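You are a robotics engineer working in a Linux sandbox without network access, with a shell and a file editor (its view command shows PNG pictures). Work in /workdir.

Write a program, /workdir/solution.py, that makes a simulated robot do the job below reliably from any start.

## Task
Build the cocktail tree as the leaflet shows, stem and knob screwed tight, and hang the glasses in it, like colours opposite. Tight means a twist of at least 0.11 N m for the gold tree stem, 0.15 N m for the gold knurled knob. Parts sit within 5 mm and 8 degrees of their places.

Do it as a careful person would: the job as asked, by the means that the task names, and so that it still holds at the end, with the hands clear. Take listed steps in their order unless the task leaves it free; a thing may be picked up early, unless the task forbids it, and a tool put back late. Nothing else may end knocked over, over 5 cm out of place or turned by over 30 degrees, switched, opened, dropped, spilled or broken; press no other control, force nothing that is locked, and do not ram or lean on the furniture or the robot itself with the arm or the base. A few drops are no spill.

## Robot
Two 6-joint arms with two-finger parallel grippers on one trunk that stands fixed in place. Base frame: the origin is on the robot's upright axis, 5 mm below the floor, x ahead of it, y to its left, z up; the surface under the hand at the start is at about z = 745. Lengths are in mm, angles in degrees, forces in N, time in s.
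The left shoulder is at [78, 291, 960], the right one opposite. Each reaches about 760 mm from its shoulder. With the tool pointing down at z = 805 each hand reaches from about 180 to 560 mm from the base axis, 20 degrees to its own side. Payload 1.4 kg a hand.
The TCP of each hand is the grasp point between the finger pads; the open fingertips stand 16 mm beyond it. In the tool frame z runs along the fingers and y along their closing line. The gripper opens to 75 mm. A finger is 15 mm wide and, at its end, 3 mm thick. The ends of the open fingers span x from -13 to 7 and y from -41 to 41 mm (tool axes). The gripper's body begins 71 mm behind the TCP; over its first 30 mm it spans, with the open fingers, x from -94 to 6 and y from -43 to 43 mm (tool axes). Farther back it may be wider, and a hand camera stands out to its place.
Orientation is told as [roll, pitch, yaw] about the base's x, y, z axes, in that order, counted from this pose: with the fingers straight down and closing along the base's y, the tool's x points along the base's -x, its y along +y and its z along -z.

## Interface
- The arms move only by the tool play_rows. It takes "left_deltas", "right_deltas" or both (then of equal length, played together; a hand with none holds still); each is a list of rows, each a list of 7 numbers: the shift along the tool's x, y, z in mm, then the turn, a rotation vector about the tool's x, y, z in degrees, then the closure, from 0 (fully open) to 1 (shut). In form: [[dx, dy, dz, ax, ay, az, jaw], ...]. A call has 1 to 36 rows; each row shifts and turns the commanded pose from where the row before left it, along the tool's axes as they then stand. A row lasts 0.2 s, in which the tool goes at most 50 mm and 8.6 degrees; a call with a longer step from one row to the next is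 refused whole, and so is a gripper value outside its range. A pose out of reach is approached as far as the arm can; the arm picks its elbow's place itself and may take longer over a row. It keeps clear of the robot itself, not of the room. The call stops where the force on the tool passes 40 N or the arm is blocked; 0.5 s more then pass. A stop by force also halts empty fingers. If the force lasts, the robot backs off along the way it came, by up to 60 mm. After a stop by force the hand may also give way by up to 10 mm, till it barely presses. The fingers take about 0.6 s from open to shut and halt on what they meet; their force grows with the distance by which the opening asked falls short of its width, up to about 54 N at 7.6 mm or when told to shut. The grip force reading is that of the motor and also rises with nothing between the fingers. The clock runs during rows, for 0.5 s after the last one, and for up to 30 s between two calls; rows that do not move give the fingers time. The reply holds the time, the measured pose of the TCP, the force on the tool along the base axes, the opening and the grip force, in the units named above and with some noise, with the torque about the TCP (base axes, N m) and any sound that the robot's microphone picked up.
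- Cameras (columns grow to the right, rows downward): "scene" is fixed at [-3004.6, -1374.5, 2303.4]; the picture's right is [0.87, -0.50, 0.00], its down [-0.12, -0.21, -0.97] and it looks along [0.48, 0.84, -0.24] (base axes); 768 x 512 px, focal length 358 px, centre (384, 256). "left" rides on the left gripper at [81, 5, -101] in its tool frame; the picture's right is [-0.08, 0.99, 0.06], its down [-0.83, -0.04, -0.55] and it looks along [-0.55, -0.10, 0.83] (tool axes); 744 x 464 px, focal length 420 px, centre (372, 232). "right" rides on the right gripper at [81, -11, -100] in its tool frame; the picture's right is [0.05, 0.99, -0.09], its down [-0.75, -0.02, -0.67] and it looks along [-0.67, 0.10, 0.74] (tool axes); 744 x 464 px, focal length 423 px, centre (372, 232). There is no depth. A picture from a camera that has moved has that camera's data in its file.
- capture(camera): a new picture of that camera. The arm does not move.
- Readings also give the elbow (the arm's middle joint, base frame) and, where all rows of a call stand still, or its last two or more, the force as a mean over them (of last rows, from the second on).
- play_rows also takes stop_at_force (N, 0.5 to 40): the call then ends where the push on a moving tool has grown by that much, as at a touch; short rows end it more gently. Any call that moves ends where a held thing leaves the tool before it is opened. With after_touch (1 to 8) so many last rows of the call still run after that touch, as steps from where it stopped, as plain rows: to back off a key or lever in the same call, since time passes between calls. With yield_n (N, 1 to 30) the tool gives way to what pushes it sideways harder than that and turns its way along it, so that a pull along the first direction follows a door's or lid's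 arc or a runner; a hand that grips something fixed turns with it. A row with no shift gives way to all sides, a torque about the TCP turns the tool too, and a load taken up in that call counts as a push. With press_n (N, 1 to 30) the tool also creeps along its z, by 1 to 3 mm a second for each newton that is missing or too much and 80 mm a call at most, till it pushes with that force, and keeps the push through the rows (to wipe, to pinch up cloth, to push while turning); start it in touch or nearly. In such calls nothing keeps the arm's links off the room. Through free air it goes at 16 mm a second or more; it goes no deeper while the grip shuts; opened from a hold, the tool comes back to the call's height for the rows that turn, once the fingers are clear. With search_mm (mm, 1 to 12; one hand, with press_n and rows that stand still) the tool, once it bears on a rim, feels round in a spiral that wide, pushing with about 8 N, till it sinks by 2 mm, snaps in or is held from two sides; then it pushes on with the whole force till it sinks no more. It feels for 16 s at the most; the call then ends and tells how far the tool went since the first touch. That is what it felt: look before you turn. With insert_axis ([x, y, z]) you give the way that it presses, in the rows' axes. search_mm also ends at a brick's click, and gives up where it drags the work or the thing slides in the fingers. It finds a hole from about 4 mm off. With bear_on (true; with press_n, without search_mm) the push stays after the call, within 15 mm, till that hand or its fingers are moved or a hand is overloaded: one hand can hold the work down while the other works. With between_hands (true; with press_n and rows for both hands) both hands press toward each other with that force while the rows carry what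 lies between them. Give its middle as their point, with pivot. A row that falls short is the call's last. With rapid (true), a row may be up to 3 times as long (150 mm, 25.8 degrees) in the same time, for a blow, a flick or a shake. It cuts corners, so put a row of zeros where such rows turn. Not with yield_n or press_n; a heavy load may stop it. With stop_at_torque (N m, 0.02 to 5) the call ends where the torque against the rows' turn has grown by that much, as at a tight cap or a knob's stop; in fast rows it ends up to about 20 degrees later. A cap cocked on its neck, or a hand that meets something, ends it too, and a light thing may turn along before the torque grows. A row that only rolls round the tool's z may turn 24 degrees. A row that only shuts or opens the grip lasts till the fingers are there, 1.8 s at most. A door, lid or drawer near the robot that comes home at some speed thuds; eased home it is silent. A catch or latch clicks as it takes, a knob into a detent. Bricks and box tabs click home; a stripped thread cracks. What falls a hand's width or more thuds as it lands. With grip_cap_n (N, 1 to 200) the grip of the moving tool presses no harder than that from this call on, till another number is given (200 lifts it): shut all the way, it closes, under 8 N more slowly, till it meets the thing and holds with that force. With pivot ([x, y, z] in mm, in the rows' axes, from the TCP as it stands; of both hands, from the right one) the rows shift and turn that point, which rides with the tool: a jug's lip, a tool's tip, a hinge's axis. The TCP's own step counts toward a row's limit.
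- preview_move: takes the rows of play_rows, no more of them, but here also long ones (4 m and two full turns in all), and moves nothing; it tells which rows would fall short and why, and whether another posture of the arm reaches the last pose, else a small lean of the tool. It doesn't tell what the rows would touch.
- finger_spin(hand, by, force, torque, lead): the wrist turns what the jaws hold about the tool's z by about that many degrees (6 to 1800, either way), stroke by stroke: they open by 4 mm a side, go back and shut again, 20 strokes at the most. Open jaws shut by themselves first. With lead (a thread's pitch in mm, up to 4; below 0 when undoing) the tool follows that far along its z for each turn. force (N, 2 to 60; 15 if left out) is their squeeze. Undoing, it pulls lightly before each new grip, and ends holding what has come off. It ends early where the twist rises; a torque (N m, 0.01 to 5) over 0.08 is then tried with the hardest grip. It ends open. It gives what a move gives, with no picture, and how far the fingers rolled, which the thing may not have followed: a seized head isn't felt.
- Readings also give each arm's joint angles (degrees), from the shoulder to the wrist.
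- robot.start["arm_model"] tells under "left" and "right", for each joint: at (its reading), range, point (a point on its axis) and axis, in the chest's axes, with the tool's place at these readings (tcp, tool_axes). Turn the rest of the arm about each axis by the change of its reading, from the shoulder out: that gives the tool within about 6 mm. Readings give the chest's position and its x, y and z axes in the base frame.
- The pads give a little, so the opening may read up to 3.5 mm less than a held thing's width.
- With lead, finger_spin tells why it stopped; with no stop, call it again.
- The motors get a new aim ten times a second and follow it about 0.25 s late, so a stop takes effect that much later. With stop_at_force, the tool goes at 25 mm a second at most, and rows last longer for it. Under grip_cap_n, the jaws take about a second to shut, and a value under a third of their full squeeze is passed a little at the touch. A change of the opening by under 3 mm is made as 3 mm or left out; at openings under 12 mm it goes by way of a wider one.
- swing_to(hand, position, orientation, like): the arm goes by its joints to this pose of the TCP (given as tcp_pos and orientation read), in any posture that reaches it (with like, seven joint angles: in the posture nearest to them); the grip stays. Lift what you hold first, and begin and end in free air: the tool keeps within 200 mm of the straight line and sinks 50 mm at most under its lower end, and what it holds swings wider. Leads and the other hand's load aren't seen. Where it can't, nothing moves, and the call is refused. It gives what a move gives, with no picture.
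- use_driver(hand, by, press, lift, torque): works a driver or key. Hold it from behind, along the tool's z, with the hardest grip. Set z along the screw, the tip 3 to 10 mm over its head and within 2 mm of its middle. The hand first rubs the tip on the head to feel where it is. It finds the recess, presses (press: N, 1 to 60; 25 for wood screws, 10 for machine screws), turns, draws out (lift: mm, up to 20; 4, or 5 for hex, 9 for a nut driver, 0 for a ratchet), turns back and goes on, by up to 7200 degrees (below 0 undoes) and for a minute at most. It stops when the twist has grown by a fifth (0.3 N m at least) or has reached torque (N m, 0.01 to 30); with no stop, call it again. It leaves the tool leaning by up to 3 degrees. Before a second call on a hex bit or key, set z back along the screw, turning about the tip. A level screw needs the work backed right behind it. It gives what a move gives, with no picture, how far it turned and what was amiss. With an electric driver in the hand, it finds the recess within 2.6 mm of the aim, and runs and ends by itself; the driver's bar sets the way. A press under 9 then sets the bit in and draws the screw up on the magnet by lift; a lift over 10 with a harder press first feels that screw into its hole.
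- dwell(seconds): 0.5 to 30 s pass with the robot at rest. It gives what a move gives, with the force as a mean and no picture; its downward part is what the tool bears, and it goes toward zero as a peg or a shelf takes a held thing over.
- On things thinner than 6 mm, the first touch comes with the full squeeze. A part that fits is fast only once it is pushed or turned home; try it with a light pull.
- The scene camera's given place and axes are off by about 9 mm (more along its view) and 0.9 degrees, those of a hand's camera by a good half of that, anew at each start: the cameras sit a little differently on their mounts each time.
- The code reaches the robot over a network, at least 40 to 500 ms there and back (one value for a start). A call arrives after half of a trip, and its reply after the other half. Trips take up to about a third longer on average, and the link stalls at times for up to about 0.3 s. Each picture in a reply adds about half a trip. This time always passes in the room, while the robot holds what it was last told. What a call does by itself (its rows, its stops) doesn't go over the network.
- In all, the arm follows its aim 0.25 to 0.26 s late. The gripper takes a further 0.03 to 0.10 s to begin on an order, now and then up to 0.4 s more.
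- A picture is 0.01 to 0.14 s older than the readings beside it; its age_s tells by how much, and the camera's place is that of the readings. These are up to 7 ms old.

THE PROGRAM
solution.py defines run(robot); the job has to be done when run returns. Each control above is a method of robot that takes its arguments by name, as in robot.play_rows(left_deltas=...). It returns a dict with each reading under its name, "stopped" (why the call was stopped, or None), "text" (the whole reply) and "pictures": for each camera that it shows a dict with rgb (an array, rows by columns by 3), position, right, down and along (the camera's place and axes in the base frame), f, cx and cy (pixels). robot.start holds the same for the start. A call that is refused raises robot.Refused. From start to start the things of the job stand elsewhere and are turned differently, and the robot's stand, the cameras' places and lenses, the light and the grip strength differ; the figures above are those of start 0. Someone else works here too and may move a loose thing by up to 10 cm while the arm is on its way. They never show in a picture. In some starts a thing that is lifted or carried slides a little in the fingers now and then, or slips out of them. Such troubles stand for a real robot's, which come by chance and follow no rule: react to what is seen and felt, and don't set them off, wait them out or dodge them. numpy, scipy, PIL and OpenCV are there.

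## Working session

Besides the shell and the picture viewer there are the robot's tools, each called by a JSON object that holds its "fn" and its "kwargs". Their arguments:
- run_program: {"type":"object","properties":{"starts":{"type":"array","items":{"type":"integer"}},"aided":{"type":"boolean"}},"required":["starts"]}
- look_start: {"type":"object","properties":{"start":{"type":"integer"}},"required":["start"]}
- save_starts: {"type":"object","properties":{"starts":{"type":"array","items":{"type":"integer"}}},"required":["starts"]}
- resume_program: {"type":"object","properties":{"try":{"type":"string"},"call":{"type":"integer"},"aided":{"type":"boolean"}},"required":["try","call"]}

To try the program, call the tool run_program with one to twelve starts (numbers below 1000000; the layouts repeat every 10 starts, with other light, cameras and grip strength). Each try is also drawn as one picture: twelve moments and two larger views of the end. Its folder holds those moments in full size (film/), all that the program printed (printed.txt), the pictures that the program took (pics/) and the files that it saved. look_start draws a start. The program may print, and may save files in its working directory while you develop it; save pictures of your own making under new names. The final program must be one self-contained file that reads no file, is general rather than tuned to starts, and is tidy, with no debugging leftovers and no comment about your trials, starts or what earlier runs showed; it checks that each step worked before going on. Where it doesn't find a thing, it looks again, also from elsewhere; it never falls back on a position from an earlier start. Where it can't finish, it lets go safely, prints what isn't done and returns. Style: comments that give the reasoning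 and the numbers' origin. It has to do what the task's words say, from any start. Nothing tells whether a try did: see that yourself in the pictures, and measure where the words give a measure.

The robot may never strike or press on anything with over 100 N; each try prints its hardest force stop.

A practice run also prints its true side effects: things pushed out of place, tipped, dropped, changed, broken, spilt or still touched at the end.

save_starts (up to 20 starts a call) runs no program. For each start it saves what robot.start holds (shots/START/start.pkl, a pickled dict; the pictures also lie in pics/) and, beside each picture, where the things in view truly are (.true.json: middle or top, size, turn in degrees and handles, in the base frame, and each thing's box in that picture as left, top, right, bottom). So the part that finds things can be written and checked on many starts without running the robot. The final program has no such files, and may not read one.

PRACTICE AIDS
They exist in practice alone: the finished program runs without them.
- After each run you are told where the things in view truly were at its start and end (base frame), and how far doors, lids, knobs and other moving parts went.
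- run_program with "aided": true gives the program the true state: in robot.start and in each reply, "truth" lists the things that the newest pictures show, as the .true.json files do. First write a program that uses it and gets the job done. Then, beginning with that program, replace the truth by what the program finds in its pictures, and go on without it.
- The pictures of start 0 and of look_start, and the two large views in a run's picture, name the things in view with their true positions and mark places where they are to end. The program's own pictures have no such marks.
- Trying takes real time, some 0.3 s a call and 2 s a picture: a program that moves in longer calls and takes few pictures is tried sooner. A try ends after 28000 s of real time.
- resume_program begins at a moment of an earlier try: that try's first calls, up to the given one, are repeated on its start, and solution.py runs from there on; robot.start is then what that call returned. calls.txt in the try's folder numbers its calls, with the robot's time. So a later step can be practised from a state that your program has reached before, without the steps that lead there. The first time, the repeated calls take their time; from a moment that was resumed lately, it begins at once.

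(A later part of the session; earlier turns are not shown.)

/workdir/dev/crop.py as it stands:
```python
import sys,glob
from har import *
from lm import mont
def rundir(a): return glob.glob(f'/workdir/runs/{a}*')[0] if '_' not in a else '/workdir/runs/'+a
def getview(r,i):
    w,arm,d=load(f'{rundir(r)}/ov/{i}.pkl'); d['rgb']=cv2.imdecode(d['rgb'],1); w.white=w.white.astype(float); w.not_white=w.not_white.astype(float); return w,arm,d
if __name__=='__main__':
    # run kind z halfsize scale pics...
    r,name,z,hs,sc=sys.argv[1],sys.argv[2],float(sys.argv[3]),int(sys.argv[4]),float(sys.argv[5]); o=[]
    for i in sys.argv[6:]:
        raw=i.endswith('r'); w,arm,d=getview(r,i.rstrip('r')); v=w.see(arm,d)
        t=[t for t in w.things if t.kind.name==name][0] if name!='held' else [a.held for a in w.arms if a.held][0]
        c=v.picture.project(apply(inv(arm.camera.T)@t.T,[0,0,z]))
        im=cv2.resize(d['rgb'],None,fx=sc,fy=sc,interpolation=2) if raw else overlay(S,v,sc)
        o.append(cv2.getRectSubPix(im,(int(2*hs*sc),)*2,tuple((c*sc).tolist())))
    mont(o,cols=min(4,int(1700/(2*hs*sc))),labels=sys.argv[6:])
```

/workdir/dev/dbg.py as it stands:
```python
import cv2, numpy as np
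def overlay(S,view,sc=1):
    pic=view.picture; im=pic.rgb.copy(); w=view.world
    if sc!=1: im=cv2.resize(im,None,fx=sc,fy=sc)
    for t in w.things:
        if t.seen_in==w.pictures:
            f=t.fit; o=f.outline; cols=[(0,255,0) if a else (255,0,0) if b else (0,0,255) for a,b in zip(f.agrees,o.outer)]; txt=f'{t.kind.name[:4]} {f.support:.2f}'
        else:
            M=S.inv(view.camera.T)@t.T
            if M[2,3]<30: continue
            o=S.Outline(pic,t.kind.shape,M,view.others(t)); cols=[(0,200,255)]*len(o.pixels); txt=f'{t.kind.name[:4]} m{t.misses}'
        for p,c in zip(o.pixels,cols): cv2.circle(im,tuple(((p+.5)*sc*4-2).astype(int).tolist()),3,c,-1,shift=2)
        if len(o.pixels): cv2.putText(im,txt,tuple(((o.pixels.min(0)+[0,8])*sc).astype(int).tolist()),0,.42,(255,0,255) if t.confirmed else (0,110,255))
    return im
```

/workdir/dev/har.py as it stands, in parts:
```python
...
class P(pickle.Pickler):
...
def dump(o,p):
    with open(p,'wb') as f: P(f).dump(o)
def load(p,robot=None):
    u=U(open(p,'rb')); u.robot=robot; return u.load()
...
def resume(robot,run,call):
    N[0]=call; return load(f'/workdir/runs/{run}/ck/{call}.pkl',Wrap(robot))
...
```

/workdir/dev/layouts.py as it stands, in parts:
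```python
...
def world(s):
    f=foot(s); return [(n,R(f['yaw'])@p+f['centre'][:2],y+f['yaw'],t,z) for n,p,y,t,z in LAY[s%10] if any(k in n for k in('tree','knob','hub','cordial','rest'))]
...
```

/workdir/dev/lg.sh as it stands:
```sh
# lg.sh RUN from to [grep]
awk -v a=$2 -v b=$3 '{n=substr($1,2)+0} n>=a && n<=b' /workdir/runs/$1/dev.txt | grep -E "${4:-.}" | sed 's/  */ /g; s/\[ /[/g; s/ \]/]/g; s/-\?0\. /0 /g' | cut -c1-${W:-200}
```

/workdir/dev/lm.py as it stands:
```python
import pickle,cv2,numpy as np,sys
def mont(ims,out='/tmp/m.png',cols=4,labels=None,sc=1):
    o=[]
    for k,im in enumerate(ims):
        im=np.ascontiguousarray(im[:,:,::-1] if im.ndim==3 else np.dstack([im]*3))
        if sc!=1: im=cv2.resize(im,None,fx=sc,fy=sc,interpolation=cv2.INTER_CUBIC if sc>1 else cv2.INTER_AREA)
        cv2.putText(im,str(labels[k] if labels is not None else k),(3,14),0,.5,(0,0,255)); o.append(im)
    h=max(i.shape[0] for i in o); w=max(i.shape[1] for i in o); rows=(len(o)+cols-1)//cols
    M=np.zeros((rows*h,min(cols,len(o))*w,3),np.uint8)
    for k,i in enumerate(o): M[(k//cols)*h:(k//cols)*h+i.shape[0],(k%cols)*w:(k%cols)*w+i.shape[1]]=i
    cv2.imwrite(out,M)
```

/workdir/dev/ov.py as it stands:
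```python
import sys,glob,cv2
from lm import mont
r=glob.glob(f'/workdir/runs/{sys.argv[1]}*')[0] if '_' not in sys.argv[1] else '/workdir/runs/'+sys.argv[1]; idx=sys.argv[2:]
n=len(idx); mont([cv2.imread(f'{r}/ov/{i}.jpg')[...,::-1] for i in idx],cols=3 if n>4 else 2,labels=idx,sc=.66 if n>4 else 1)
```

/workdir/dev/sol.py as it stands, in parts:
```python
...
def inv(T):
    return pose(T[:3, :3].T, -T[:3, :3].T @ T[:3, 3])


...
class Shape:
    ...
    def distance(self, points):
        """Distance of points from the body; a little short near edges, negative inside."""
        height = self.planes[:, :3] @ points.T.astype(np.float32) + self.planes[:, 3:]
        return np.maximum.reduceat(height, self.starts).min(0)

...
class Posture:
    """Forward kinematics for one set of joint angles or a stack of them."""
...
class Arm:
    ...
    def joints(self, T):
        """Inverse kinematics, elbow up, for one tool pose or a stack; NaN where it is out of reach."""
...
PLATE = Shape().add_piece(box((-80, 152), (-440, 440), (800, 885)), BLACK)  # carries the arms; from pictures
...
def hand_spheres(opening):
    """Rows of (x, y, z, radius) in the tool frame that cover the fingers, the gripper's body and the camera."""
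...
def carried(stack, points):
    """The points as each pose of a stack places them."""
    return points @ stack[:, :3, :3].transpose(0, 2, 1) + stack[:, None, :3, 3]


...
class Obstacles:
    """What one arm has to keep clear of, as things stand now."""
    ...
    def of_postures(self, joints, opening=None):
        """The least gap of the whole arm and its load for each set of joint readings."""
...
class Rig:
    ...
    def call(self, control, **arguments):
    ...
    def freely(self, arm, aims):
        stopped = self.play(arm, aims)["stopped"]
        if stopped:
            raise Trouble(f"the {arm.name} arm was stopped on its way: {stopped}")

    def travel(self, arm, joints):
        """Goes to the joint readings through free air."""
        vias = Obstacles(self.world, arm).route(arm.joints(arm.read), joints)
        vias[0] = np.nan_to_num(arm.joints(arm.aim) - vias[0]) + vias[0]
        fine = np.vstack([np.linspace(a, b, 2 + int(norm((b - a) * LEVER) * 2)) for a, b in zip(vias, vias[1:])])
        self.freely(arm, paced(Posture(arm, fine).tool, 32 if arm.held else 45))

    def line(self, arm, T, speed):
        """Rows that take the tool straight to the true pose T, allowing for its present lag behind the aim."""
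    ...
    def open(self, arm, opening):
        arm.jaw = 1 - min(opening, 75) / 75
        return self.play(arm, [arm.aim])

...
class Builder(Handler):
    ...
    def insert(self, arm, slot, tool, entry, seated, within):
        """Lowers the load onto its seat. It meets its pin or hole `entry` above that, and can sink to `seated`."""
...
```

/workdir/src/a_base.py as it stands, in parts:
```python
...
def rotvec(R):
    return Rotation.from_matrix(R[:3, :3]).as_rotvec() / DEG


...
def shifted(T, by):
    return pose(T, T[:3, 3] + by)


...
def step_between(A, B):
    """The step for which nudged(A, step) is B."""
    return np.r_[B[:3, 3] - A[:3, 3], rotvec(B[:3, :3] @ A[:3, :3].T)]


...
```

View /tmp/m.png

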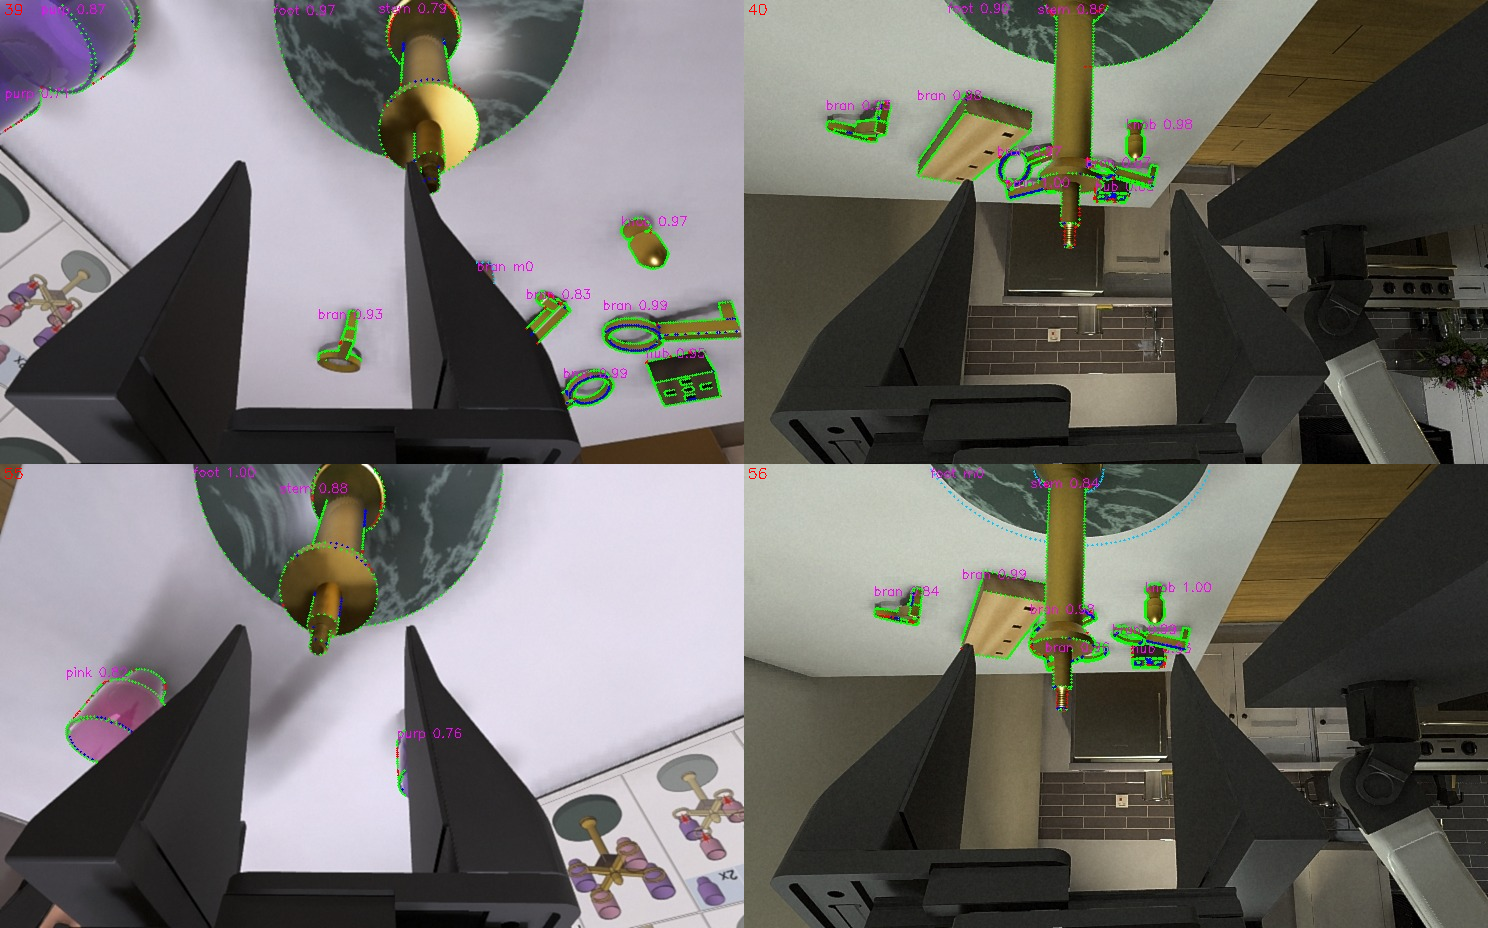

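```bash
cd /workdir/runs; bash ../dev/lg.sh 019_start9 80 139 | cut -c1-150
```

```text
[80 124] l 29 [-329.5 321.2 10 13.9 4.5 41.4] 1.0 -> [287.9 540.3 782.4] [-2.6 3.5 2.6] F [2.2 0.6 -0.8] t 0.05 w 56.0 24.8 
[81 124] PIC 21 l 0.3s 3 HELD hub[0 0 0 0 0 0.] unseen
[82 126] l 3 [-1.6 13.9 23.9 -1.3 -0.9 2.5] 1.0 -> [287.1 551.3 758.5] [-2.1 2.6 -0.1] F [0.9 -0.2 2.] t 0.04 w 56.0 24.9 
[83 127] l 1 [-1.2 2.3 0.1 -0.6 0.1 -0.2] 1.0 -> [287.4 552.2 758.4] [-1.9 2.8 0.] F [-2. -2.3 1.] t 0.02 w 56.0 25.2 
[84 128] l 4 [-1.2 1.4 9.9 -0.4 -0.1 -0.1] 1.0 -> [288.8 554.3 757.5] [-1.1 3. 0.] F [-0.7 -2. 6.5] t -0.03 w 56.0 25.7 
[85 129] l 1 [0 0 0 0 0 0.] 0.07 -> [291.2 557. 754.5] [-0.5 2.2 0.1] F [-1.4 -1.3 2.8] t 0.06 w 69.9 0.0 
[86 131] l 4 [1.4 -0.4 -37.6 0 0 0.] 0.07 -> [287.3 554.1 780.] [-1.1 2.8 0.1] F [-0.4 1.2 -0.3] t 0.01 w 69.9 0.0 
[87 131] PIC 22 l 0.3s 2 hub m1
[87 131] CHECKPOINT 
[88 135] l 14 [-189.4 -144.9 -160.3 4.1 -2.3 87.3] 0.0 -> [347.3 341.5 953.4] [-3.9 -4.5 -86.7] F [0 0 -1.3] t -0.01 w 74.8 0.1 
[89 135] PIC 23 l 0.3s 6 hub m1
[90 139] l 17 [0.6 3.7 -158.3 -33.5 -23.3 -102.3] 0.0 -> [310.9 360.1 1107.7] [-1.2 -38.2 17.5] F [1.3 -0.5 -0.4] t -0.03 w 74.8 0.0 
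[91 142] r 11 [54. 86.7 154.6 -20.5 32. -51.] 0.0 -> [303.3 -293.7 942.2] [0.1 -5.1 38.5] F [-2.4 -1.6 0.1] t 0.02 w 75.1 0.0 
[92 142] PIC 24 r 0.4s 9 hub m1
[93 145] r 9 [-242.6 152. 21.3 -4. 0.1 -39.9] 0.0 -> [308.6 -17. 942.3] [0.7 -5.7 78.8] F [-2.3 -4.7 -2.2] t 0.01 w 75.1 0.1 
[94 145] PIC 25 r 0.2s 5 hub m1
[95 147] r 7 [76.6 -39.6 -6.2 -2.3 0.3 -39.7] 0.0 -> [352.6 -92. 938.9] [-0.1 -4.9 118.5] F [-1.4 -0.5 -0.9] t -0.06 w 75.1 0.1 
[96 147] PIC 26 r 0.2s 5 hub m1
[97 152] r 20 [208. -112.6 -212.6 43.8 -17.6 127.5] 0.0 -> [302.2 -362.8 1106.7] [-0.1 -39.8 -14.5] F [3.3 -2. 4.4] t 0.09 w 75.1 0.1 
[98 155] l 8 [25.7 87.3 161.4 -5.7 39.8 -13.6] 0.0 -> [308.4 450.6 954.4] [-0.1 0.7 32.4] F [-4. -2.4 -1.7] t -0.01 w 74.8 0.1 
[99 155] PIC 27 l 0.8s 6 
[99 155] >> fetch stem[484.3 -137.3 750.6] 
[99 155] >> pick right stem[484.3 -137.3 750.6] 
[100 158] l 8 [-6.8 -85.5 -164.2 5.7 -39.8 13.6] 0.0 -> [310.9 361. 1109.6] [-1.7 -38.6 18.3] F [0.2 1.2 1.3] t -0.07 w 74.8 0.2 
[101 162] r 16 [-25.8 102.4 434. -62.5 -8.1 -77.8] 0.4 -> [480.4 -151.6 786.6] [0.3 -49.9 83.8] F [-0.8 -0.5 1.4] t -0.04 w 44.9 0.1 
[102 162] PIC 28 r 0.9s 11 
[103 164] r 3 [-0.5 4.2 31.4 -0.5 -0.6 -0.4] 0.52 -> [478.7 -125.4 767.6] [-0.1 -50.7 85.3] F [5.1 -0.9 -2.4] t 0.06 w 36.0 0.1 
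[104 166] r 3 [2.4 0.3 21.8 0.2 0.3 0.3] 0.52 -> [480.2 -108.8 751.7] [-0.5 -50.6 85.3] F [-5.7 -0.6 2.4] t 0.01 w 36.0 0.0 
[105 166] r 1 [0.7 0.3 -1.2 -0.2 0.2 0.3] 0.52 -> [480 -111.2 750.9] [0.4 -50.4 84.3] F [-5.9 0.9 1.8] t 0.02 w 36.0 0.0 
[106 167] r 1 [-1.4 0.4 0.2 -0.1 0 -0.3] 0.52 -> [479.2 -109. 750.7] [0.2 -50.5 84.7] F [-0.9 -1.3 1.2] t 0.02 w 36.0 0.1 
[107 168] r 1 [-0.2 -0.6 -1.6 0 0.1 -0.1] 0.52 -> [479.2 -111.1 750.3] [0.2 -50.4 84.8] F [-1.7 0.7 1.] t -0.09 w 36.0 0.0 
[108 169] r 2 [0 0 0 0 0 0.] 1.0 {'grip_cap_n': 200} -> [478.9 -109.9 750.6] [0.1 -50.4 85.] F [-0.8 0.5 0.2] t -0.03 w 21.8 50.3 
[109 170] r 4 [-23. 0 -19. 0 0 0.] 1.0 -> [473.3 -111.7 771.7] [2.5 -49.7 83.1] F [0.2 0.9 -2.7] t 0.02 w 21.8 50.0 
[110 170] PIC 29 r 0.3s 6 HELD stem[-0.5 0 -1.3 0.1 -0.1 0.1] s1.00/0.98
[110 170] >> put_down right stop[260 -100 732.4][0 0 1.] 
[111 176] r 22 [-17.2 236.5 -90.4 35.6 76.9 -33.8] 1.0 -> [250 -93.4 811.6] [-1.8 38.2 102.2] F [0.3 2.1 -2.4] t 0.01 w 21.8 50.2 
[112 176] PIC 30 r 0.2s 2 HELD stem[-0.1 -0.1 -0.1 0 -0.1 0.] s0.82/0.82
[113 178] r 3 [-8. 1.6 18.3 -0.1 2.5 -0.9] 1.0 -> [248.3 -101. 791.7] [-0.6 41.3 103.6] F [1.1 2.2 -1.3] t -0.01 w 21.8 50.0 
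[114 178] r 1 [0.5 -2.3 -0.8 0.1 -0.5 0.2] 1.0 -> [250.4 -101.3 791.3] [-0.5 41.2 103.6] F [-1.5 -2.1 -0.8] t -0.03 w 21.8 50.2 
[115 180] r 3 [-6.5 -0.2 5.7 0.2 -0.4 0.2] 1.0 -> [251.2 -100.1 788.1] [-0.8 40.9 103.6] F [0.7 3.6 -0.6] t -0.05 w 21.8 49.9 
[116 181] r 1 [0 0 0 0 0 0.] 0.52 -> [250.7 -99.7 788.3] [-0.8 40.9 103.7] F [-0.1 -0.7 0.5] t -0.01 w 35.7 0.0 
[117 183] r 4 [-0.3 0 -38. -0.1 0 -0.1] 0.52 -> [248.1 -79. 815.5] [-1.2 41.8 103.8] F [-0.1 -3.5 0.4] t 0.05 w 35.7 0.0 
[118 183] PIC 31 r 0.2s 2 
[118 183] >> pick left stem[260.1 -99.9 810.8] 
[119 189] r 27 [-129.2 -477.8 -432.7 24.8 -81.6 107.7] 0.52 -> [305.2 -363.9 1108.] [0.1 -40.2 -15.] F [-1.3 0.7 -3.] t -0.04 w 35.7 0.1 
[120 193] l 14 [255. -355.8 243.5 -7.7 38.2 -20.7] 0.33 -> [285.8 -98.9 923.6] [1.3 2. 32.4] F [-3.7 5.4 -1.1] t -0.05 w 49.9 0.0 
[121 193] PIC 32 l 0.3s 9 
[122 194] l 4 [16.7 20.1 46.8 -1.4 -1.6 2.2] 0.33 -> [257.6 -89. 871.2] [3.7 1.1 30.3] F [1.9 -2.4 1.2] t -0.03 w 49.9 0.1 
[123 195] l 1 [-3.3 0.6 -6.4 1. -0.7 0.] 0.33 -> [259.5 -87. 877.5] [2.7 0.5 30.4] F [-0.3 1.5 -0.6] t 0.0 w 49.9 0.1 
[124 196] l 3 [0.2 -2.1 21.5 0 0 0.2] 0.33 -> [261.6 -89.5 862.6] [2. 0.3 30.2] F [-0.1 -0.1 0.3] t 0.03 w 49.9 0.1 
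[125 197] l 1 [0.5 1.9 6.8 -0.7 0.2 0.1] 0.33 -> [259.3 -87.1 853.3] [2.8 0.2 29.9] F [-4.3 7.2 -1.2] t 0.06 w 49.9 0.1 
[126 198] l 1 [-0.6 -0.7 -2.6 0.1 0.3 -0.3] 0.33 -> [260.9 -87. 854.] [2.6 0.4 30.2] F [0 0.9 -0.1] t 0.01 w 49.9 0.1 
[127 199] l 1 [0.9 -0.1 -1.9 -0.1 0.1 0.] 0.33 -> [260.4 -87. 854.] [2.7 0.4 30.1] F [0.1 0.4 0.4] t -0.03 w 49.9 0.0 
[128 200] l 2 [0 0 0 0 0 0.] 1.0 {'grip_cap_n': 200} -> [260.6 -88. 855.5] [2.7 0.4 30.1] F [-0.6 0.9 -0.7] t -0.01 w 34.8 50.3 
[129 201] l 4 [-0.9 2.1 -29.7 0 0 0.] 1.0 -> [259.8 -83.8 876.3] [4. 0.4 30.2] F [-1.5 2.1 -5.] t 0.05 w 34.8 50.1 
[130 201] PIC 33 l 0.3s 8 HELD stem[-1.3 0.1 0.3 0 0 0.] s0.93/0.87
[131 205] l 11 [-212.7 46.8 -34.6 0.6 1.5 -22.4] 1.0 -> [386.8 81.7 906.9] [3.9 2. 52.8] F [-4.6 1.7 -3.5] t 0.03 w 34.8 50.1 
[132 209] r 19 [-124.1 74.4 349.9 -70.3 -5.2 -102.9] 0.0 -> [433.3 -90.7 889.3] [0.6 -46.7 108.3] F [-7. -1. -0.4] t -0.01 w 74.8 0.0 
[133 209] PIC 34 r 0.4s 9 
[134 209] PIC 35 l 0.9s 9 HELD stem[-0.1 0 0.1 0 0.1 0.] s0.82/0.76
[135 209] PIC 36 r 0.4s 9 
[136 213] l 4 [5. 15.2 12.2 0.6 -1.2 -0.] 1.0 -> [372.1 88.1 896.6] [3.2 1.4 52.5] F [7.1 -2.6 -1.1] t -0.01 w 34.8 50.5 
[137 213] PIC 37 l 0.8s 9 HELD stem[-0.8 0 0 0 -0.2 -0.] s0.77/0.71
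[138 213] PIC 38 r 0.4s 10 
[139 215] l 1 [0.9 -0.9 0.3 0 0 -0.] 1.0 -> [371.9 86.8 895.9] [3.2 1.4 52.4] F [2.5 -0.1 -0.8] t -0.02 w 34.8 49.7 
```

```bash
cd /workdir/dev; python3 ov.py 019_start7 2 4 13 18 21 22
```

```text
(no output)
```

View /tmp/m.png

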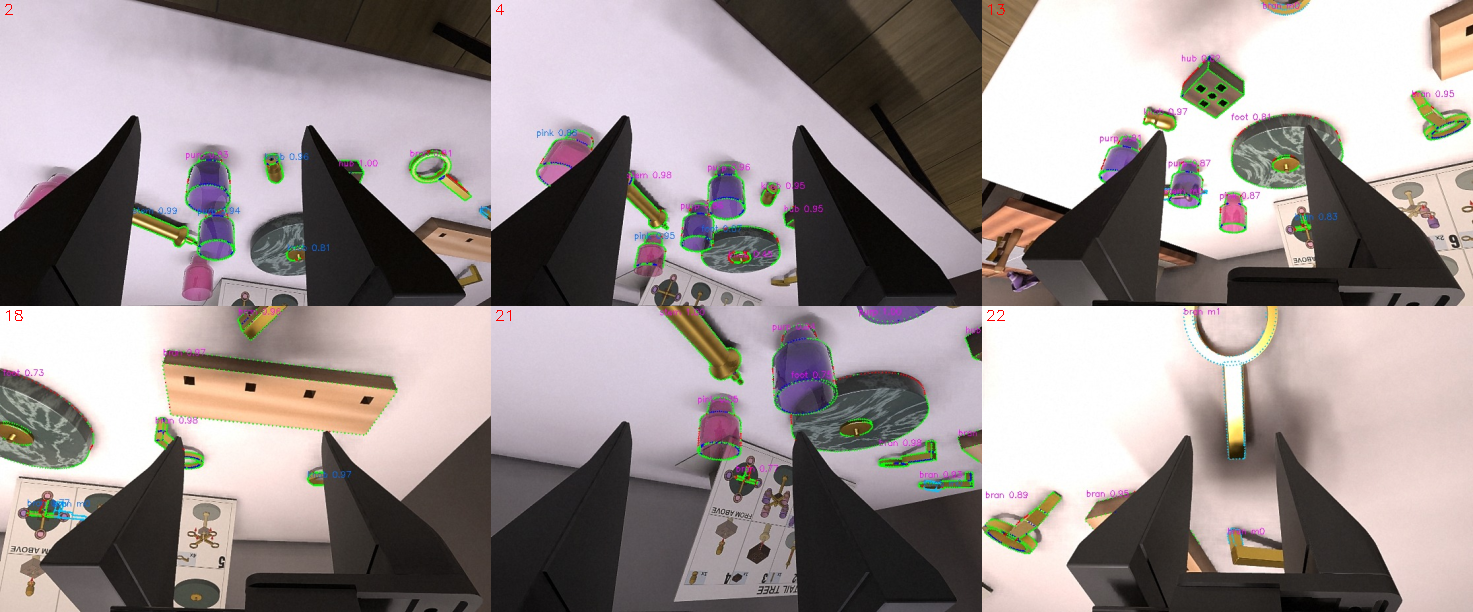

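```bash
cd /workdir/runs; n=$(grep -m1 "draw_foot" 019_start9/dev.txt | cut -d' ' -f1 | tr -d '['); bash ../dev/lg.sh 019_start9 $((n+6)) $((n+26)) | cut -c1-190; for s in 9 0; do grep -E "^\[[0-9 ]*\] l .*-> \[ *3[01][0-9]\.?[0-9]? +3[56][0-9]\.?[0-9]? +11" 019_start$s/dev.txt | sed 's/ l .*->//; s/ F.*//; s/  */ /g' | head -5; done
```

```text
[37 62] l 1 [0.8 -1.8 0.8 0.2 0.6 0.3] 0.71 -> [550.9 149.1 775.4] [2.4 -17.2 14.1] F [-7.1 2.6 0.3] t 0.04 w 22.3 0.1 
[38 63] l 1 [1. -1.6 0.9 0.3 -0.2 -0.3] 0.71 -> [550.6 147.9 775.2] [2.4 -17.3 14.2] F [-7.9 3.5 2.7] t -0.04 w 22.0 0.0 
[39 64] l 2 [0 0 0 0 0 0.] 1.0 {'grip_cap_n': 200} -> [551.6 148.6 775.6] [2.4 -17.5 14.2] F [-0.5 -0.1 2.9] t 0.03 w 7.0 50.4 
[40 66] l 4 [22.9 -0.9 -7.2 0 0 0.] 1.0 -> [548.8 146.4 775.2] [1.2 -21.5 15.6] F [7.1 -1.5 1.] t 0.01 w 7.2 50.2 
[41 67] l 4 [22.9 -0.8 -7.1 0 0 0.] 1.0 -> [545. 145.4 773.9] [1.1 -25.6 16.7] F [11. 0.4 0.8] t -0.03 w 7.2 50.0 
[42 68] l 4 [22.9 -0.8 -7.2 0 0 0.] 1.0 -> [529.5 140.9 773.6] [1. -27.1 17.1] F [10.3 2. 0.] t -0.01 w 7.2 49.4 
[43 70] l 4 [22.9 -0.8 -7.2 0 0 0.] 1.0 -> [511.7 134.9 773.5] [1. -28. 17.7] F [11.1 2.5 -0.2] t -0.05 w 7.2 49.9 
[44 71] l 4 [22.9 -0.8 -7.3 0 0 0.] 1.0 -> [489.4 127.5 773.8] [1. -28.3 18.] F [10.9 2.9 0.1] t -0.07 w 7.2 50.5 
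[45 72] l 4 [22.9 -0.6 -7.2 0 0 0.] 1.0 -> [467.9 119.8 773.6] [0.8 -28.4 18.3] F [11.1 1.5 0.3] t -0.1 w 7.2 50.3 
[46 74] l 4 [22.9 -0.3 -7.3 0 0 0.] 1.0 -> [443.3 110.2 773.7] [0.7 -28.5 18.5] F [10.5 2.3 -0.1] t -0.09 w 7.2 49.7 
[47 75] l 4 [22.8 0.4 -7.3 0 0 0.] 1.0 -> [419.6 101.7 773.9] [0.4 -28.4 18.2] F [11.3 1.3 0.5] t 0.0 w 7.2 50.2 
[48 76] l 4 [22.8 1.6 -7.3 0 0 0.] 1.0 -> [396.8 95.5 774.3] [0 -28.3 18.4] F [10.2 2.3 0.1] t -0.01 w 7.2 50.1 
[49 78] l 4 [22.7 3. -7.2 0 0 0.] 1.0 -> [373.8 89.2 774.6] [-0.4 -28.5 18.8] F [11. 1.6 1.1] t -0.13 w 7.2 50.2 
[50 79] l 4 [5.9 5.1 -1.8 0 0 0.] 1.0 -> [359.2 86.7 774.8] [-1.2 -26.7 18.3] F [8.3 -0.5 -0.3] t -0.15 w 7.2 50.2 
[51 80] l 4 [-43.4 -14.4 11.1 1.5 -9.3 -3.4] 1.0 -> [363.3 87.1 775.2] [-1.6 -27.4 18.9] F [-1.4 1.4 0.4] t 0.1 w 7.2 49.6 
[52 82] l 1 [0 0 0 0 0 0.] 0.71 -> [361.8 87.2 775.6] [-1.2 -27.1 18.7] F [0.3 1. -0.8] t 0.01 w 22.3 0.2 
[53 83] l 4 [0.7 1.7 -37.6 -0.1 -0.1 0.1] 0.71 -> [343.6 83.6 805.9] [-1.1 -26.4 18.3] F [2.9 -3.5 -1.9] t -0.02 w 22.3 0.1 
[54 83] PIC 14 l 0.3s 8 foot[7.4 1. 0.2 0 0 0.] s0.95/0.67
[54 83] CHECKPOINT 
[54 83] >> set_aside knob[360.8 207.6 743.4]
[54 83] >> fetch knob[360.8 207.6 743.4] 
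[54 83] >> pick left knob[360.8 207.6 743.4] 
[55 86] l 10 [33.7 140.1 -21.8 17.2 -9.6 24.9] 0.4 -> [320.1 211.6 782.5] [-1. -40.2 -7.9] F [1.9 -1.7 -0.7] t 0.05 w 45.2 0.1 
[56 86] PIC 15 l 0.3s 7 
[57 88] l 2 [12.6 8.3 24.1 0.3 0 2.7] 0.52 -> [326.7 218.6 756.] [0.9 -39.9 -11.3] F [-0.1 -0.9 4.] t 0.03 w 36.2 0.1 
[4 16] [ 301.4 365. 1104.9] [ -0.2 -39.1 15.4]
[90 139] [ 310.9 360.1 1107.7] [ -1.2 -38.2 17.5]
[100 158] [ 310.9 361. 1109.6] [ -1.7 -38.6 18.3]
[148 237] [ 311.9 360.2 1110.1] [ -1.5 -38.6 18.1]
[288 446] [ 303.4 367.6 1107.5] [ 0.6 -39.9 14.5]
[4 14] [ 300.2 364.8 1106.5] [ 0.1 -39.9 15.3]
[20 44] [ 302. 364.9 1110.2] [ 0.1 -39.7 15.5]
[130 203] [ 303.3 363.3 1103. ] [ -0.1 -39.7 14.5]
[576 824] [ 303.8 363. 1110.3] [ -0.2 -40. 15.5]
[674 955] [ 303.1 366.5 1106.7] [ 0.1 -40.2 15.1]
```

```bash
cd /workdir/runs; bash ../dev/lg.sh 019_start9 58 79 "\] l |>>" | cut -c1-170; cat > /tmp/a.py <<'EOF'
from crop import *
for i in list(range(13,24))+[27,32,33,35,37,39]:
    w,arm,d=getview('019_start9',i); a=w.arms[0]; print(i,step_between(a.read,a.aim),a.joints(a.aim))
EOF
cd ../dev; PYTHONPATH=. python3 /tmp/a.py
```

```text
[58 89] l 3 [-2. 0.1 22.5 0.1 -0.2 0.] 0.52 -> [340 214.5 740.5] [0.9 -39.8 -11.3] F [-1.3 -1.1 2.] t 0.06 w 36.2 0.1 
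[59 90] l 1 [-1.5 1.6 1.7 0.1 -0.3 0.] 0.52 -> [342.9 215.7 740.6] [0.7 -40.1 -11.4] F [-1.2 -0.9 -2.] t 0.06 w 36.2 0.1 
[60 91] l 2 [0 0 0 0 0 0.] 1.0 {'grip_cap_n': 30} -> [344. 215.9 739.9] [0.7 -40.3 -11.6] F [0 -0.7 -1.1] t -0.01 w 22.0 29.4 
[61 92] l 4 [-20.2 1.2 -22.3 0 0 -0.] 1.0 -> [343.8 216. 766.6] [0.7 -40 -11.6] F [0.3 -1. -2.5] t -0.01 w 22.0 30.2 
[62 92] >> put_down left stop[300 320 732.1][0 0 1.] 
[63 98] l 21 [20.5 16.5 -13.9 2. 49.4 110.7] 1.0 -> [304.2 304.6 802.5] [-4.1 45.5 -105.2] F [-0.4 -0.5 0.6] t -0.02 w 22.0 30.3 
[65 99] l 4 [-14.4 -10 27.9 -1.3 1.7 1.9] 1.0 -> [294.4 317.7 772.1] [-5.7 46.9 -108.5] F [0.1 -0.5 1.] t 0.05 w 22.0 29.8 
[66 100] l 1 [1.8 1.2 -0.2 -0.5 0.2 -0.3] 1.0 -> [295.4 317.8 772.5] [-5.2 47. -108.4] F [-0.3 -1.3 -1.1] t 0.0 w 22.0 29.9 
[67 101] l 3 [-6.4 0.7 6.2 -0.1 0.1 -0.2] 1.0 -> [295.9 320.3 768.7] [-5.1 47.8 -108.5] F [0.3 -1.7 2.2] t 0.07 w 22.0 29.6 
[68 102] l 1 [0 0 0 0 0 0.] 0.52 -> [295.4 320.6 766.9] [-5.2 48. -108.7] F [-0.8 -0.2 0.9] t 0.0 w 36.0 0.1 
[69 104] l 4 [3.1 0.7 -38. -0.1 0.2 -0.] 0.52 -> [291.3 295.7 792.5] [-4.8 48.3 -108.4] F [0.6 0.3 -0.5] t -0.02 w 36.0 0.1 
[70 104] >> set_aside hub[352.1 -56.2 745.2]
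[70 104] >> fetch hub[352.1 -56.2 745.2] 
[70 104] >> pick left hub[352.1 -56.2 745.2] 
[71 110] l 24 [-112.5 -206.5 -102.4 20.6 -5.4 -153.8] 0.07 -> [373.8 -56. 818.2] [1.9 1.9 43.5] F [-3.1 2. 0.2] t -0.03 w 69.9 0.1 
[73 112] l 4 [11.2 21. 43.6 -1. -1.2 2.1] 0.07 -> [346.8 -46.1 772.4] [3.5 1.2 41.8] F [2.1 -1.8 0.2] t 0.02 w 69.9 0.1 
[74 112] l 1 [-3. -1.3 -3.4 0.6 -0.4 0.4] 0.07 -> [348.2 -45.5 774.5] [3.3 0.9 41.4] F [2.5 -2.2 -1.4] t 0.0 w 69.9 0.0 
[75 114] l 3 [-0.8 -2.3 20.5 0.4 -0.1 0.] 0.07 -> [353.3 -49.1 760.4] [2. 0.7 41.2] F [0.1 0 0.3] t 0.03 w 69.9 0.1 
[76 114] l 2 [0.6 4.5 6.8 -0.9 0.2 -0.1] 0.07 -> [350 -46.2 753.4] [2.9 0.5 41.1] F [1. -0.3 0.7] t 0.02 w 69.9 0.0 
[77 116] l 2 [0 0 0 0 0 0.] 1.0 {'grip_cap_n': 25} -> [349.5 -45.2 752.6] [3.1 0.6 41.2] F [0.6 -0.9 1.9] t 0.02 w 56.0 25.1 
[78 118] l 4 [-0.9 2.2 -29.7 0 0 0.] 1.0 -> [348. -41.9 773.5] [4. 0.6 41.3] F [0.7 -0.4 -3.8] t 0.06 w 56.0 25.3 
[79 118] >> put_down left stop[300 560 732.5][0 0 1.] Traceback (most recent call last):
  File "/tmp/a.py", line 1, in <module>
    from crop import *
  File "/workdir/dev/crop.py", line 2, in <module>
    from har import *
  File "/workdir/dev/har.py", line 4, in <module>
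    import sol as S
  File "/workdir/dev/sol.py", line 10, in <module>
    import cv2
ModuleNotFoundError: No module named 'cv2'
```

```bash
cd /workdir/dev; cp /tmp/a.py t.py; python3 t.py
```

```text
13 [-0.7  0.8 -1.7  0.2 -0.1  0.1] [ 19.4  53.4  62.8  49.9 101.3  32.8]
14 [-1.8 -0.   2.1  0.1 -0.4 -0.1] [ 42.3  21.7 120.7  22.7 112.5  57.3]
15 [-10.7  10.8  -6.2   1.2  -0.5  -2.5] [ 20.2   5.8 166.3 -32.3  96.4   6.6]
16 [-7.6 11.7 -2.6  1.2 -1.3 -2.3] [ 16.6  14.6 161.9 -37.5  93.6   1.1]
17 [-7.5 13.8 -4.6  2.  -0.3 -2.3] [ 32.8  34.2 136.2  31.1 133.6 -64.3]
18 [-6.8 11.3 -3.8  1.2 -0.8 -2.2] [ 38.   37.9 137.1  30.3 134.5 -59.7]
19 [-23.5  10.1 -14.6   1.8  -0.5  -2.1] [44.4 51.4 71.2 60.4 89.9 85.8]
20 [-19.8  11.   -6.2   1.   -1.3  -2.3] [45.6 50.2 82.2 51.4 91.4 84.7]
21 [ 1.3 12.8  0.2  0.9 -0.6 -2.5] [-42.5  37.8 101.8  43.7  90.7 -42.3]
22 [ 4.5 15.3  6.   1.6 -0.9 -2.2] [-43.4  37.7 100.9  42.4  91.8 -45.5]
23 [-10.2   5.2  -2.5   1.1  -0.6  -2.5] [ -2.6   4.6 105.9  72.9  86.7 -92. ]
27 [-2.5  8.6 -1.7  1.2 -0.5 -2.3] [-32.2  14.   94.9  70.7  90.6  -2.1]
32 [-24.3  12.  -18.7   1.9  -0.5  -2.1] [56.5 41.7 64.8 76.2 89.5 86.8]
33 [-21.5  10.4  -4.6   0.3  -1.3  -2.3] [58.8 38.2 78.2 67.2 91.1 86.8]
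35 [-15.5   6.   -2.6   0.5  -1.4  -2.4] [27.7 29.3 85.  68.8 89.9 78. ]
37 [-15.7   5.4  -3.5   1.   -1.7  -2.2] [28.4 25.5 93.1 63.8 90.9 78.8]
39 [-33.3  13.3  -1.9   2.9   2.6  -2.9] [27.3 27.  83.4 72.7 89.6 82.5]
```

```bash
cd /workdir; cat > solution.py <<'EOF'
import sys; sys.path.insert(0,'/workdir/dev')
from har import *
def run(robot):
    H=resume(robot,'019_start9',54)
    L=H.arms[0]
    H.travel(L,np.array([ 20.2,5.8,166.3,-32.3,96.4,6.6]))
    r=H.robot.last
    print([l for l in r['text'].split('\n') if not l.startswith(('right','chest','left_'))],[k for k in r if not k.startswith('right')])
    print(step_between(L.read,L.aim),L.joints(L.read))
    H.freely(L,H.line(L,shifted(L.T,[50,0,150]),30))
    r=H.robot.last
    r=H.call('swing_to',hand='left',position=r['left_tcp_pos'],orientation=r['left_orientation'],like=r['left_joint angles']); L.aim=L.read
    print([l for l in r['text'].split('\n') if not l.startswith(('right','chest','left_'))])
    rng=np.random.default_rng(0); out=[]
    for i in range(100000):
        q=rng.uniform([-60,-30,110,-86,30,-116],[100,70,173,86,150,116]); P=Posture(L,q)
        if not (750<P.tool[2,3]<1000 and P.tool[0,3]>190 and P.tool[2,2]<-0.1) or Obstacles(H.world,L,H.world.things,False).of_postures(q[None])[0]<1: continue
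        st=inv(L.aim)@P.tool
        r=robot.preview_move(left_deltas=[[*map(float,st[:3,3]),*map(float,rotvec(st)),0.]])
        out.append((q,r['text']))
        if len(out)>=400: break
    pickle.dump(out,open('pv.pkl','wb'))
EOF
```

```text
(no output)
```

{"fn": "resume_program", "kwargs": {"try": "019_start9", "call": 54}}

```text
start 9: the program ran to its end; ended at 111 s after 403 calls; force stops 0; side effects: none; picture: runs/020_start9/film.png
truly, at the start (base frame, mm): marble tree foot middle [553.0, 147.0, 751.0], turned -89.0 degrees; walnut hub middle [349.0, -51.0, 744.0], turned 132.0 degrees; gold tree branch middle [416.0, 554.0, 736.0], turned -168.0 degrees; purple cordial glass middle [638.0, -31.0, 768.0], turned -3.0 degrees; gold tree branch middle [424.0, 407.0, 750.0], turned 28.0 degrees; pink cordial glass middle [336.0, -161.0, 768.0], turned -112.0 degrees; gold tree branch middle [352.0, 120.0, 736.0], turned -36.0 degrees; purple cordial glass middle [549.0, -21.0, 768.0], turned 83.0 degrees; gold tree branch middle [610.0, 353.0, 736.0], turned 47.0 degrees; pink cordial glass middle [405.0, -225.0, 768.0], turned -94.0 degrees; gold tree stem middle [480.0, -130.0, 750.0], turned -94.0 degrees; gold knurled knob middle [354.0, 210.0, 742.0], turned -11.0 degrees; beech branch rest middle [504.0, 403.0, 743.0], turned -117.0 degrees
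truly, at the end (base frame, mm): marble tree foot middle [371.0, 83.0, 751.0], turned -124.0 degrees; walnut hub middle [349.0, -51.0, 744.0], turned 132.0 degrees; purple cordial glass middle [638.0, -31.0, 768.0], turned -3.0 degrees; gold tree branch middle [424.0, 407.0, 750.0], turned 28.0 degrees; pink cordial glass middle [336.0, -161.0, 768.0], turned -112.0 degrees; gold tree branch middle [290.0, 461.0, 736.0], turned 1.0 degrees; purple cordial glass middle [549.0, -21.0, 768.0], turned 83.0 degrees; gold tree branch middle [610.0, 353.0, 736.0], turned 47.0 degrees; pink cordial glass middle [405.0, -225.0, 768.0], turned -94.0 degrees; gold tree stem middle [480.0, -130.0, 750.0], turned -94.0 degrees; gold knurled knob middle [354.0, 210.0, 742.0], turned -11.0 degrees; beech branch rest middle [504.0, 403.0, 743.0], turned -117.0 degrees
['clock: 85.3', "left hand out of reach, approached as far as the arm can: row 9 (row 9: the arm would meet the robot's body; short by 6.0 mm and 1.0 degrees)", "left joints allow a turn about the tool's z of: [140.0, 0.0]", 'head pan, tilt: [9.1, 59.2]'] ['stopped', 'text', 'clock', 'left_tcp_pos', 'left_orientation', 'left_contact_force', 'left_ft_torque', 'left_width', 'left_gripper_force', 'left_joint angles', 'left_elbow', 'left hand out of reach, approached as far as the arm can', "left joints allow a turn about the tool's z of", 'chest position', 'chest axes', 'head pan, tilt', 'pictures']
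[-9.6 10.1 -5.5  1.1 -0.9 -2.4] [ 21.7   5.6 162.5 -27.3  97.8  10.5]
['clock: 87.8', 'head pan, tilt: [9.1, 59.2]']
```

```bash
cd /workdir/dev; cat > t.py <<'EOF'
from har import *
import re,collections
o=pickle.load(open('../runs/020_start9/pv.pkl','rb')); H=load('../runs/019_start9/ck/54.pkl'); L=H.arms[0]
print(collections.Counter(re.sub(r'[-0-9.]+','#',t)[:150] for q,t in o).most_common(6))
q=np.array([a for a,b in o]); bad=np.array(['meet' in b or 'short' in b and 'no row' not in b for a,b in o]); P=Posture(L,q)
print(bad.sum())
sp=hand_spheres(75); C=carried(P.tool,sp[:,:3])
dpl=np.array([(PLATE.distance(c)-sp[:,3]).min() for c in C]); kn=PLATE.distance(P.knuckle); k2=PLATE.distance(P.knuckle-65*P.under); wr=PLATE.distance(P.wrist)
for i in np.flatnonzero(bad)[:40]: print(q[i].round(),'wr',P.wrist[i].round(),'kn',P.knuckle[i].round(),np.r_[dpl[i],kn[i],wr[i]].round(),re.findall(r'meet [^;]*|short by [0-9.]+',o[i][1]))
EOF
python3 t.py
```

```text
[('every row is in reach', 398), ('left hand would fall short: row # (row #: joint # at its end (# is at the shoulder); short by # mm and # degrees; another posture of the arm reaches t', 2)]
2
[  90.    9.  120.   65.  137. -105.] wr [  61.   12. 1113.] kn [  61.   30. 1041.] [ 26. 156. 228.] ['short by 114.0']
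[-56.   0. 163. -57. 131. 102.] wr [ 144.  425. 1008.] kn [184. 484. 988.] [ 57. 103. 123.] ['short by 285.0']
```

```bash
cd /workdir; cat > solution.py <<'EOF'
import sys; sys.path.insert(0,'/workdir/dev')
from har import *
def run(robot):
    H=resume(robot,'019_start9',54)
    L=H.arms[0]
    rng=np.random.default_rng(0); out=[]
    for i in range(100000):
        q=rng.uniform([-40,-20,140,-86,60,-100],[80,50,173,50,120,100]); P=Posture(L,q)
        if not (735<P.tool[2,3]<1000 and P.tool[0,3]>190 and P.tool[2,2]<-0.1) or Obstacles(H.world,L,H.world.things,False).of_postures(q[None])[0]<-15: continue
        st=inv(L.aim)@P.tool
        r=robot.preview_move(left_deltas=[[*map(float,st[:3,3]),*map(float,rotvec(st)),0.]])
        out.append((q,r['text']))
        if len(out)>=600: break
    pickle.dump(out,open('pv.pkl','wb'))
    for j3 in (160,162,164,165,166,168):
        st=inv(L.aim)@Posture(L,np.array([ 20.2,5.8,j3,-32.3,96.4,6.6])).tool
        print(j3,robot.preview_move(left_deltas=[[*map(float,st[:3,3]),*map(float,rotvec(st)),0.]])['text'][:130])
EOF
```

```text
(no output)
```

{"fn": "resume_program", "kwargs": {"try": "019_start9", "call": 54}}

```text
start 9: the program ran to its end; ended at 117 s after 606 calls; force stops 0; side effects: none; picture: runs/021_start9/film.png
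truly, at the start (base frame, mm): marble tree foot middle [553.0, 147.0, 751.0], turned -89.0 degrees; walnut hub middle [349.0, -51.0, 744.0], turned 132.0 degrees; gold tree branch middle [416.0, 554.0, 736.0], turned -168.0 degrees; purple cordial glass middle [638.0, -31.0, 768.0], turned -3.0 degrees; gold tree branch middle [424.0, 407.0, 750.0], turned 28.0 degrees; pink cordial glass middle [336.0, -161.0, 768.0], turned -112.0 degrees; gold tree branch middle [352.0, 120.0, 736.0], turned -36.0 degrees; purple cordial glass middle [549.0, -21.0, 768.0], turned 83.0 degrees; gold tree branch middle [610.0, 353.0, 736.0], turned 47.0 degrees; pink cordial glass middle [405.0, -225.0, 768.0], turned -94.0 degrees; gold tree stem middle [480.0, -130.0, 750.0], turned -94.0 degrees; gold knurled knob middle [354.0, 210.0, 742.0], turned -11.0 degrees; beech branch rest middle [504.0, 403.0, 743.0], turned -117.0 degrees
truly, at the end (base frame, mm): marble tree foot middle [371.0, 83.0, 751.0], turned -124.0 degrees; walnut hub middle [349.0, -51.0, 744.0], turned 132.0 degrees; purple cordial glass middle [638.0, -31.0, 768.0], turned -3.0 degrees; gold tree branch middle [424.0, 407.0, 750.0], turned 28.0 degrees; pink cordial glass middle [336.0, -161.0, 768.0], turned -112.0 degrees; purple cordial glass middle [549.0, -21.0, 768.0], turned 83.0 degrees; gold tree branch middle [610.0, 353.0, 736.0], turned 47.0 degrees; pink cordial glass middle [405.0, -225.0, 768.0], turned -94.0 degrees; gold tree stem middle [480.0, -130.0, 750.0], turned -94.0 degrees; gold knurled knob middle [354.0, 210.0, 742.0], turned -11.0 degrees; beech branch rest middle [504.0, 403.0, 743.0], turned -117.0 degrees
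160 every row is in reach
162 every row is in reach
164 every row is in reach
165 every row is in reach
166 left hand would fall short: row 1 (row 1: the arm would meet the robot's body; short by 28.0 mm and 6.0 degrees; no clear posture 
168 left hand would fall short: row 1 (row 1: the arm would meet the robot's body; short by 66.0 mm and 13.0 degrees; no clear posture
```

```bash
cd /workdir/dev; sed -i "s/020_start9/021_start9/; s/'meet' in b or 'short' in b and 'no row' not in b/'meet' in b/; s/\[:40\]/[:25]/" t.py; python3 t.py
```

```text
[('every row is in reach', 562), ("left hand would fall short: row # (row #: the arm would meet the robot's body; short by # mm and # degrees; another posture of the arm reaches the las", 26), ("left hand would fall short: row # (row #: the arm would meet the robot's body; short by # mm and # degrees; no clear posture reaches the last pose fro", 12)]
38
[ 29.  22. 172. -76.  90.  49.] wr [164. 242. 952.] kn [221. 210. 918.] [ 7. 69. 67.] ["meet the robot's body", 'short by 4.0']
[ 46.  25. 160. -76.  75.  15.] wr [178. 178. 949.] kn [226. 128. 925.] [13. 74. 64.] ["meet the robot's body", 'short by 69.0']
[ 27.   7. 161.  -6.  80. -39.] wr [206. 226. 995.] kn [226. 216. 925.] [ 11.  74. 110.] ["meet the robot's body", 'short by 103.0']
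[ 73.   5. 154. -45. 119. -27.] wr [ 115.  123. 1016.] kn [135.  58. 987.] [ 15. 102. 131.] ["meet the robot's body", 'short by 116.0']
[-21.   1. 162.  10. 101.  54.] wr [ 202.  353. 1007.] kn [210. 356. 934.] [ -8.  58. 122.] ["meet the robot's body", 'short by 99.0']
[-34.  26. 172. -77. 106. -54.] wr [157. 366. 946.] kn [210. 402. 908.] [ 9. 58. 61.] ["meet the robot's body", 'short by 268.0']
[ 63.  30. 145. -71.  70. -18.] wr [165.  92. 950.] kn [198.  28. 932.] [-0. 47. 65.] ["meet the robot's body", 'short by 192.0']
[-34.  44. 159. -80. 107. -36.] wr [196. 391. 902.] kn [247. 425. 862.] [24. 95. 44.] ["meet the robot's body", 'short by 157.0']
[-30.  21. 140.  14.  82. -47.] wr [277. 426. 994.] kn [283. 429. 920.] [ -3. 131. 125.] ["meet the robot's body", 'short by 136.0']
[-21.   8. 156. -18. 109.  -1.] wr [ 228.  365. 1002.] kn [267. 380. 941.] [  8. 115. 117.] ["meet the robot's body", 'short by 37.0']
[ 56.  28. 160. -84.  85.  10.] wr [155. 159. 941.] kn [195.  99. 923.] [ 4. 43. 56.] ["meet the robot's body", 'short by 107.0']
[ 54.  20. 144. -41.  65.   8.] wr [198. 112. 990.] kn [235.  62. 950.] [  2.  83. 105.] ["meet the robot's body", 'short by 121.0']
[ -7.  -4. 157.  25.  63. -83.] wr [ 224.  321. 1031.] kn [227. 321. 957.] [ 15.  75. 146.] ["meet the robot's body", 'short by 120.0']
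[ 78. -20. 165. -27. 101. -57.] wr [  85.  184. 1041.] kn [  99.  120. 1005.] [ -5. 120. 156.] ["meet the robot's body", 'short by 159.0']
[ 36. -15. 171. -39.  71. -22.] wr [ 145.  238. 1015.] kn [198. 199. 981.] [ 37.  96. 130.] ["meet the robot's body", 'short by 56.0']
[-36.   7. 171. -36.  87. -86.] wr [157. 371. 980.] kn [194. 399. 922.] [19. 42. 95.] ["meet the robot's body", 'short by 207.0']
[ 60. -11. 162. -11.  98. -48.] wr [ 130.  178. 1032.] kn [153. 138. 975.] [-16.  90. 147.] ["meet the robot's body", 'short by 74.0']
[-22.  14. 162. -24.  90.  25.] wr [210. 360. 976.] kn [243. 374. 911.] [12. 91. 91.] ["meet the robot's body", 'short by 16.0']
[-38.  10. 169. -29.  90.  29.] wr [160. 380. 976.] kn [189. 402. 911.] [-8. 37. 91.] ["meet the robot's body", 'short by 184.0']
[ 66. -11. 158. -21. 104. -21.] wr [ 123.  160. 1047.] kn [ 148.  106. 1004.] [  3. 119. 162.] ["meet the robot's body", 'short by 85.0']
[ -3.  21. 172. -46.  95.  53.] wr [177. 306. 955.] kn [217. 308. 892.] [12. 65. 70.] ["meet the robot's body", 'short by 20.0']
[-39.   4. 150.  11.  71. -58.] wr [ 217.  426. 1029.] kn [232. 437. 957.] [ 11.  80. 144.] ["meet the robot's body", 'short by 173.0']
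[-37.   2. 160. -39. 100. -16.] wr [ 188.  397. 1008.] kn [237. 434. 967.] [  9.  85. 123.] ["meet the robot's body", 'short by 46.0']
[ 75.  -6. 170. -63. 112. -48.] wr [  91.  187. 1004.] kn [111. 116. 991.] [ 11. 106. 119.] ["meet the robot's body", 'short by 145.0']
[ 51.  -9. 171. -64.  64.   1.] wr [ 132.  213. 1008.] kn [179. 156. 999.] [ -1. 114. 123.] ["meet the robot's body", 'short by 106.0']
```

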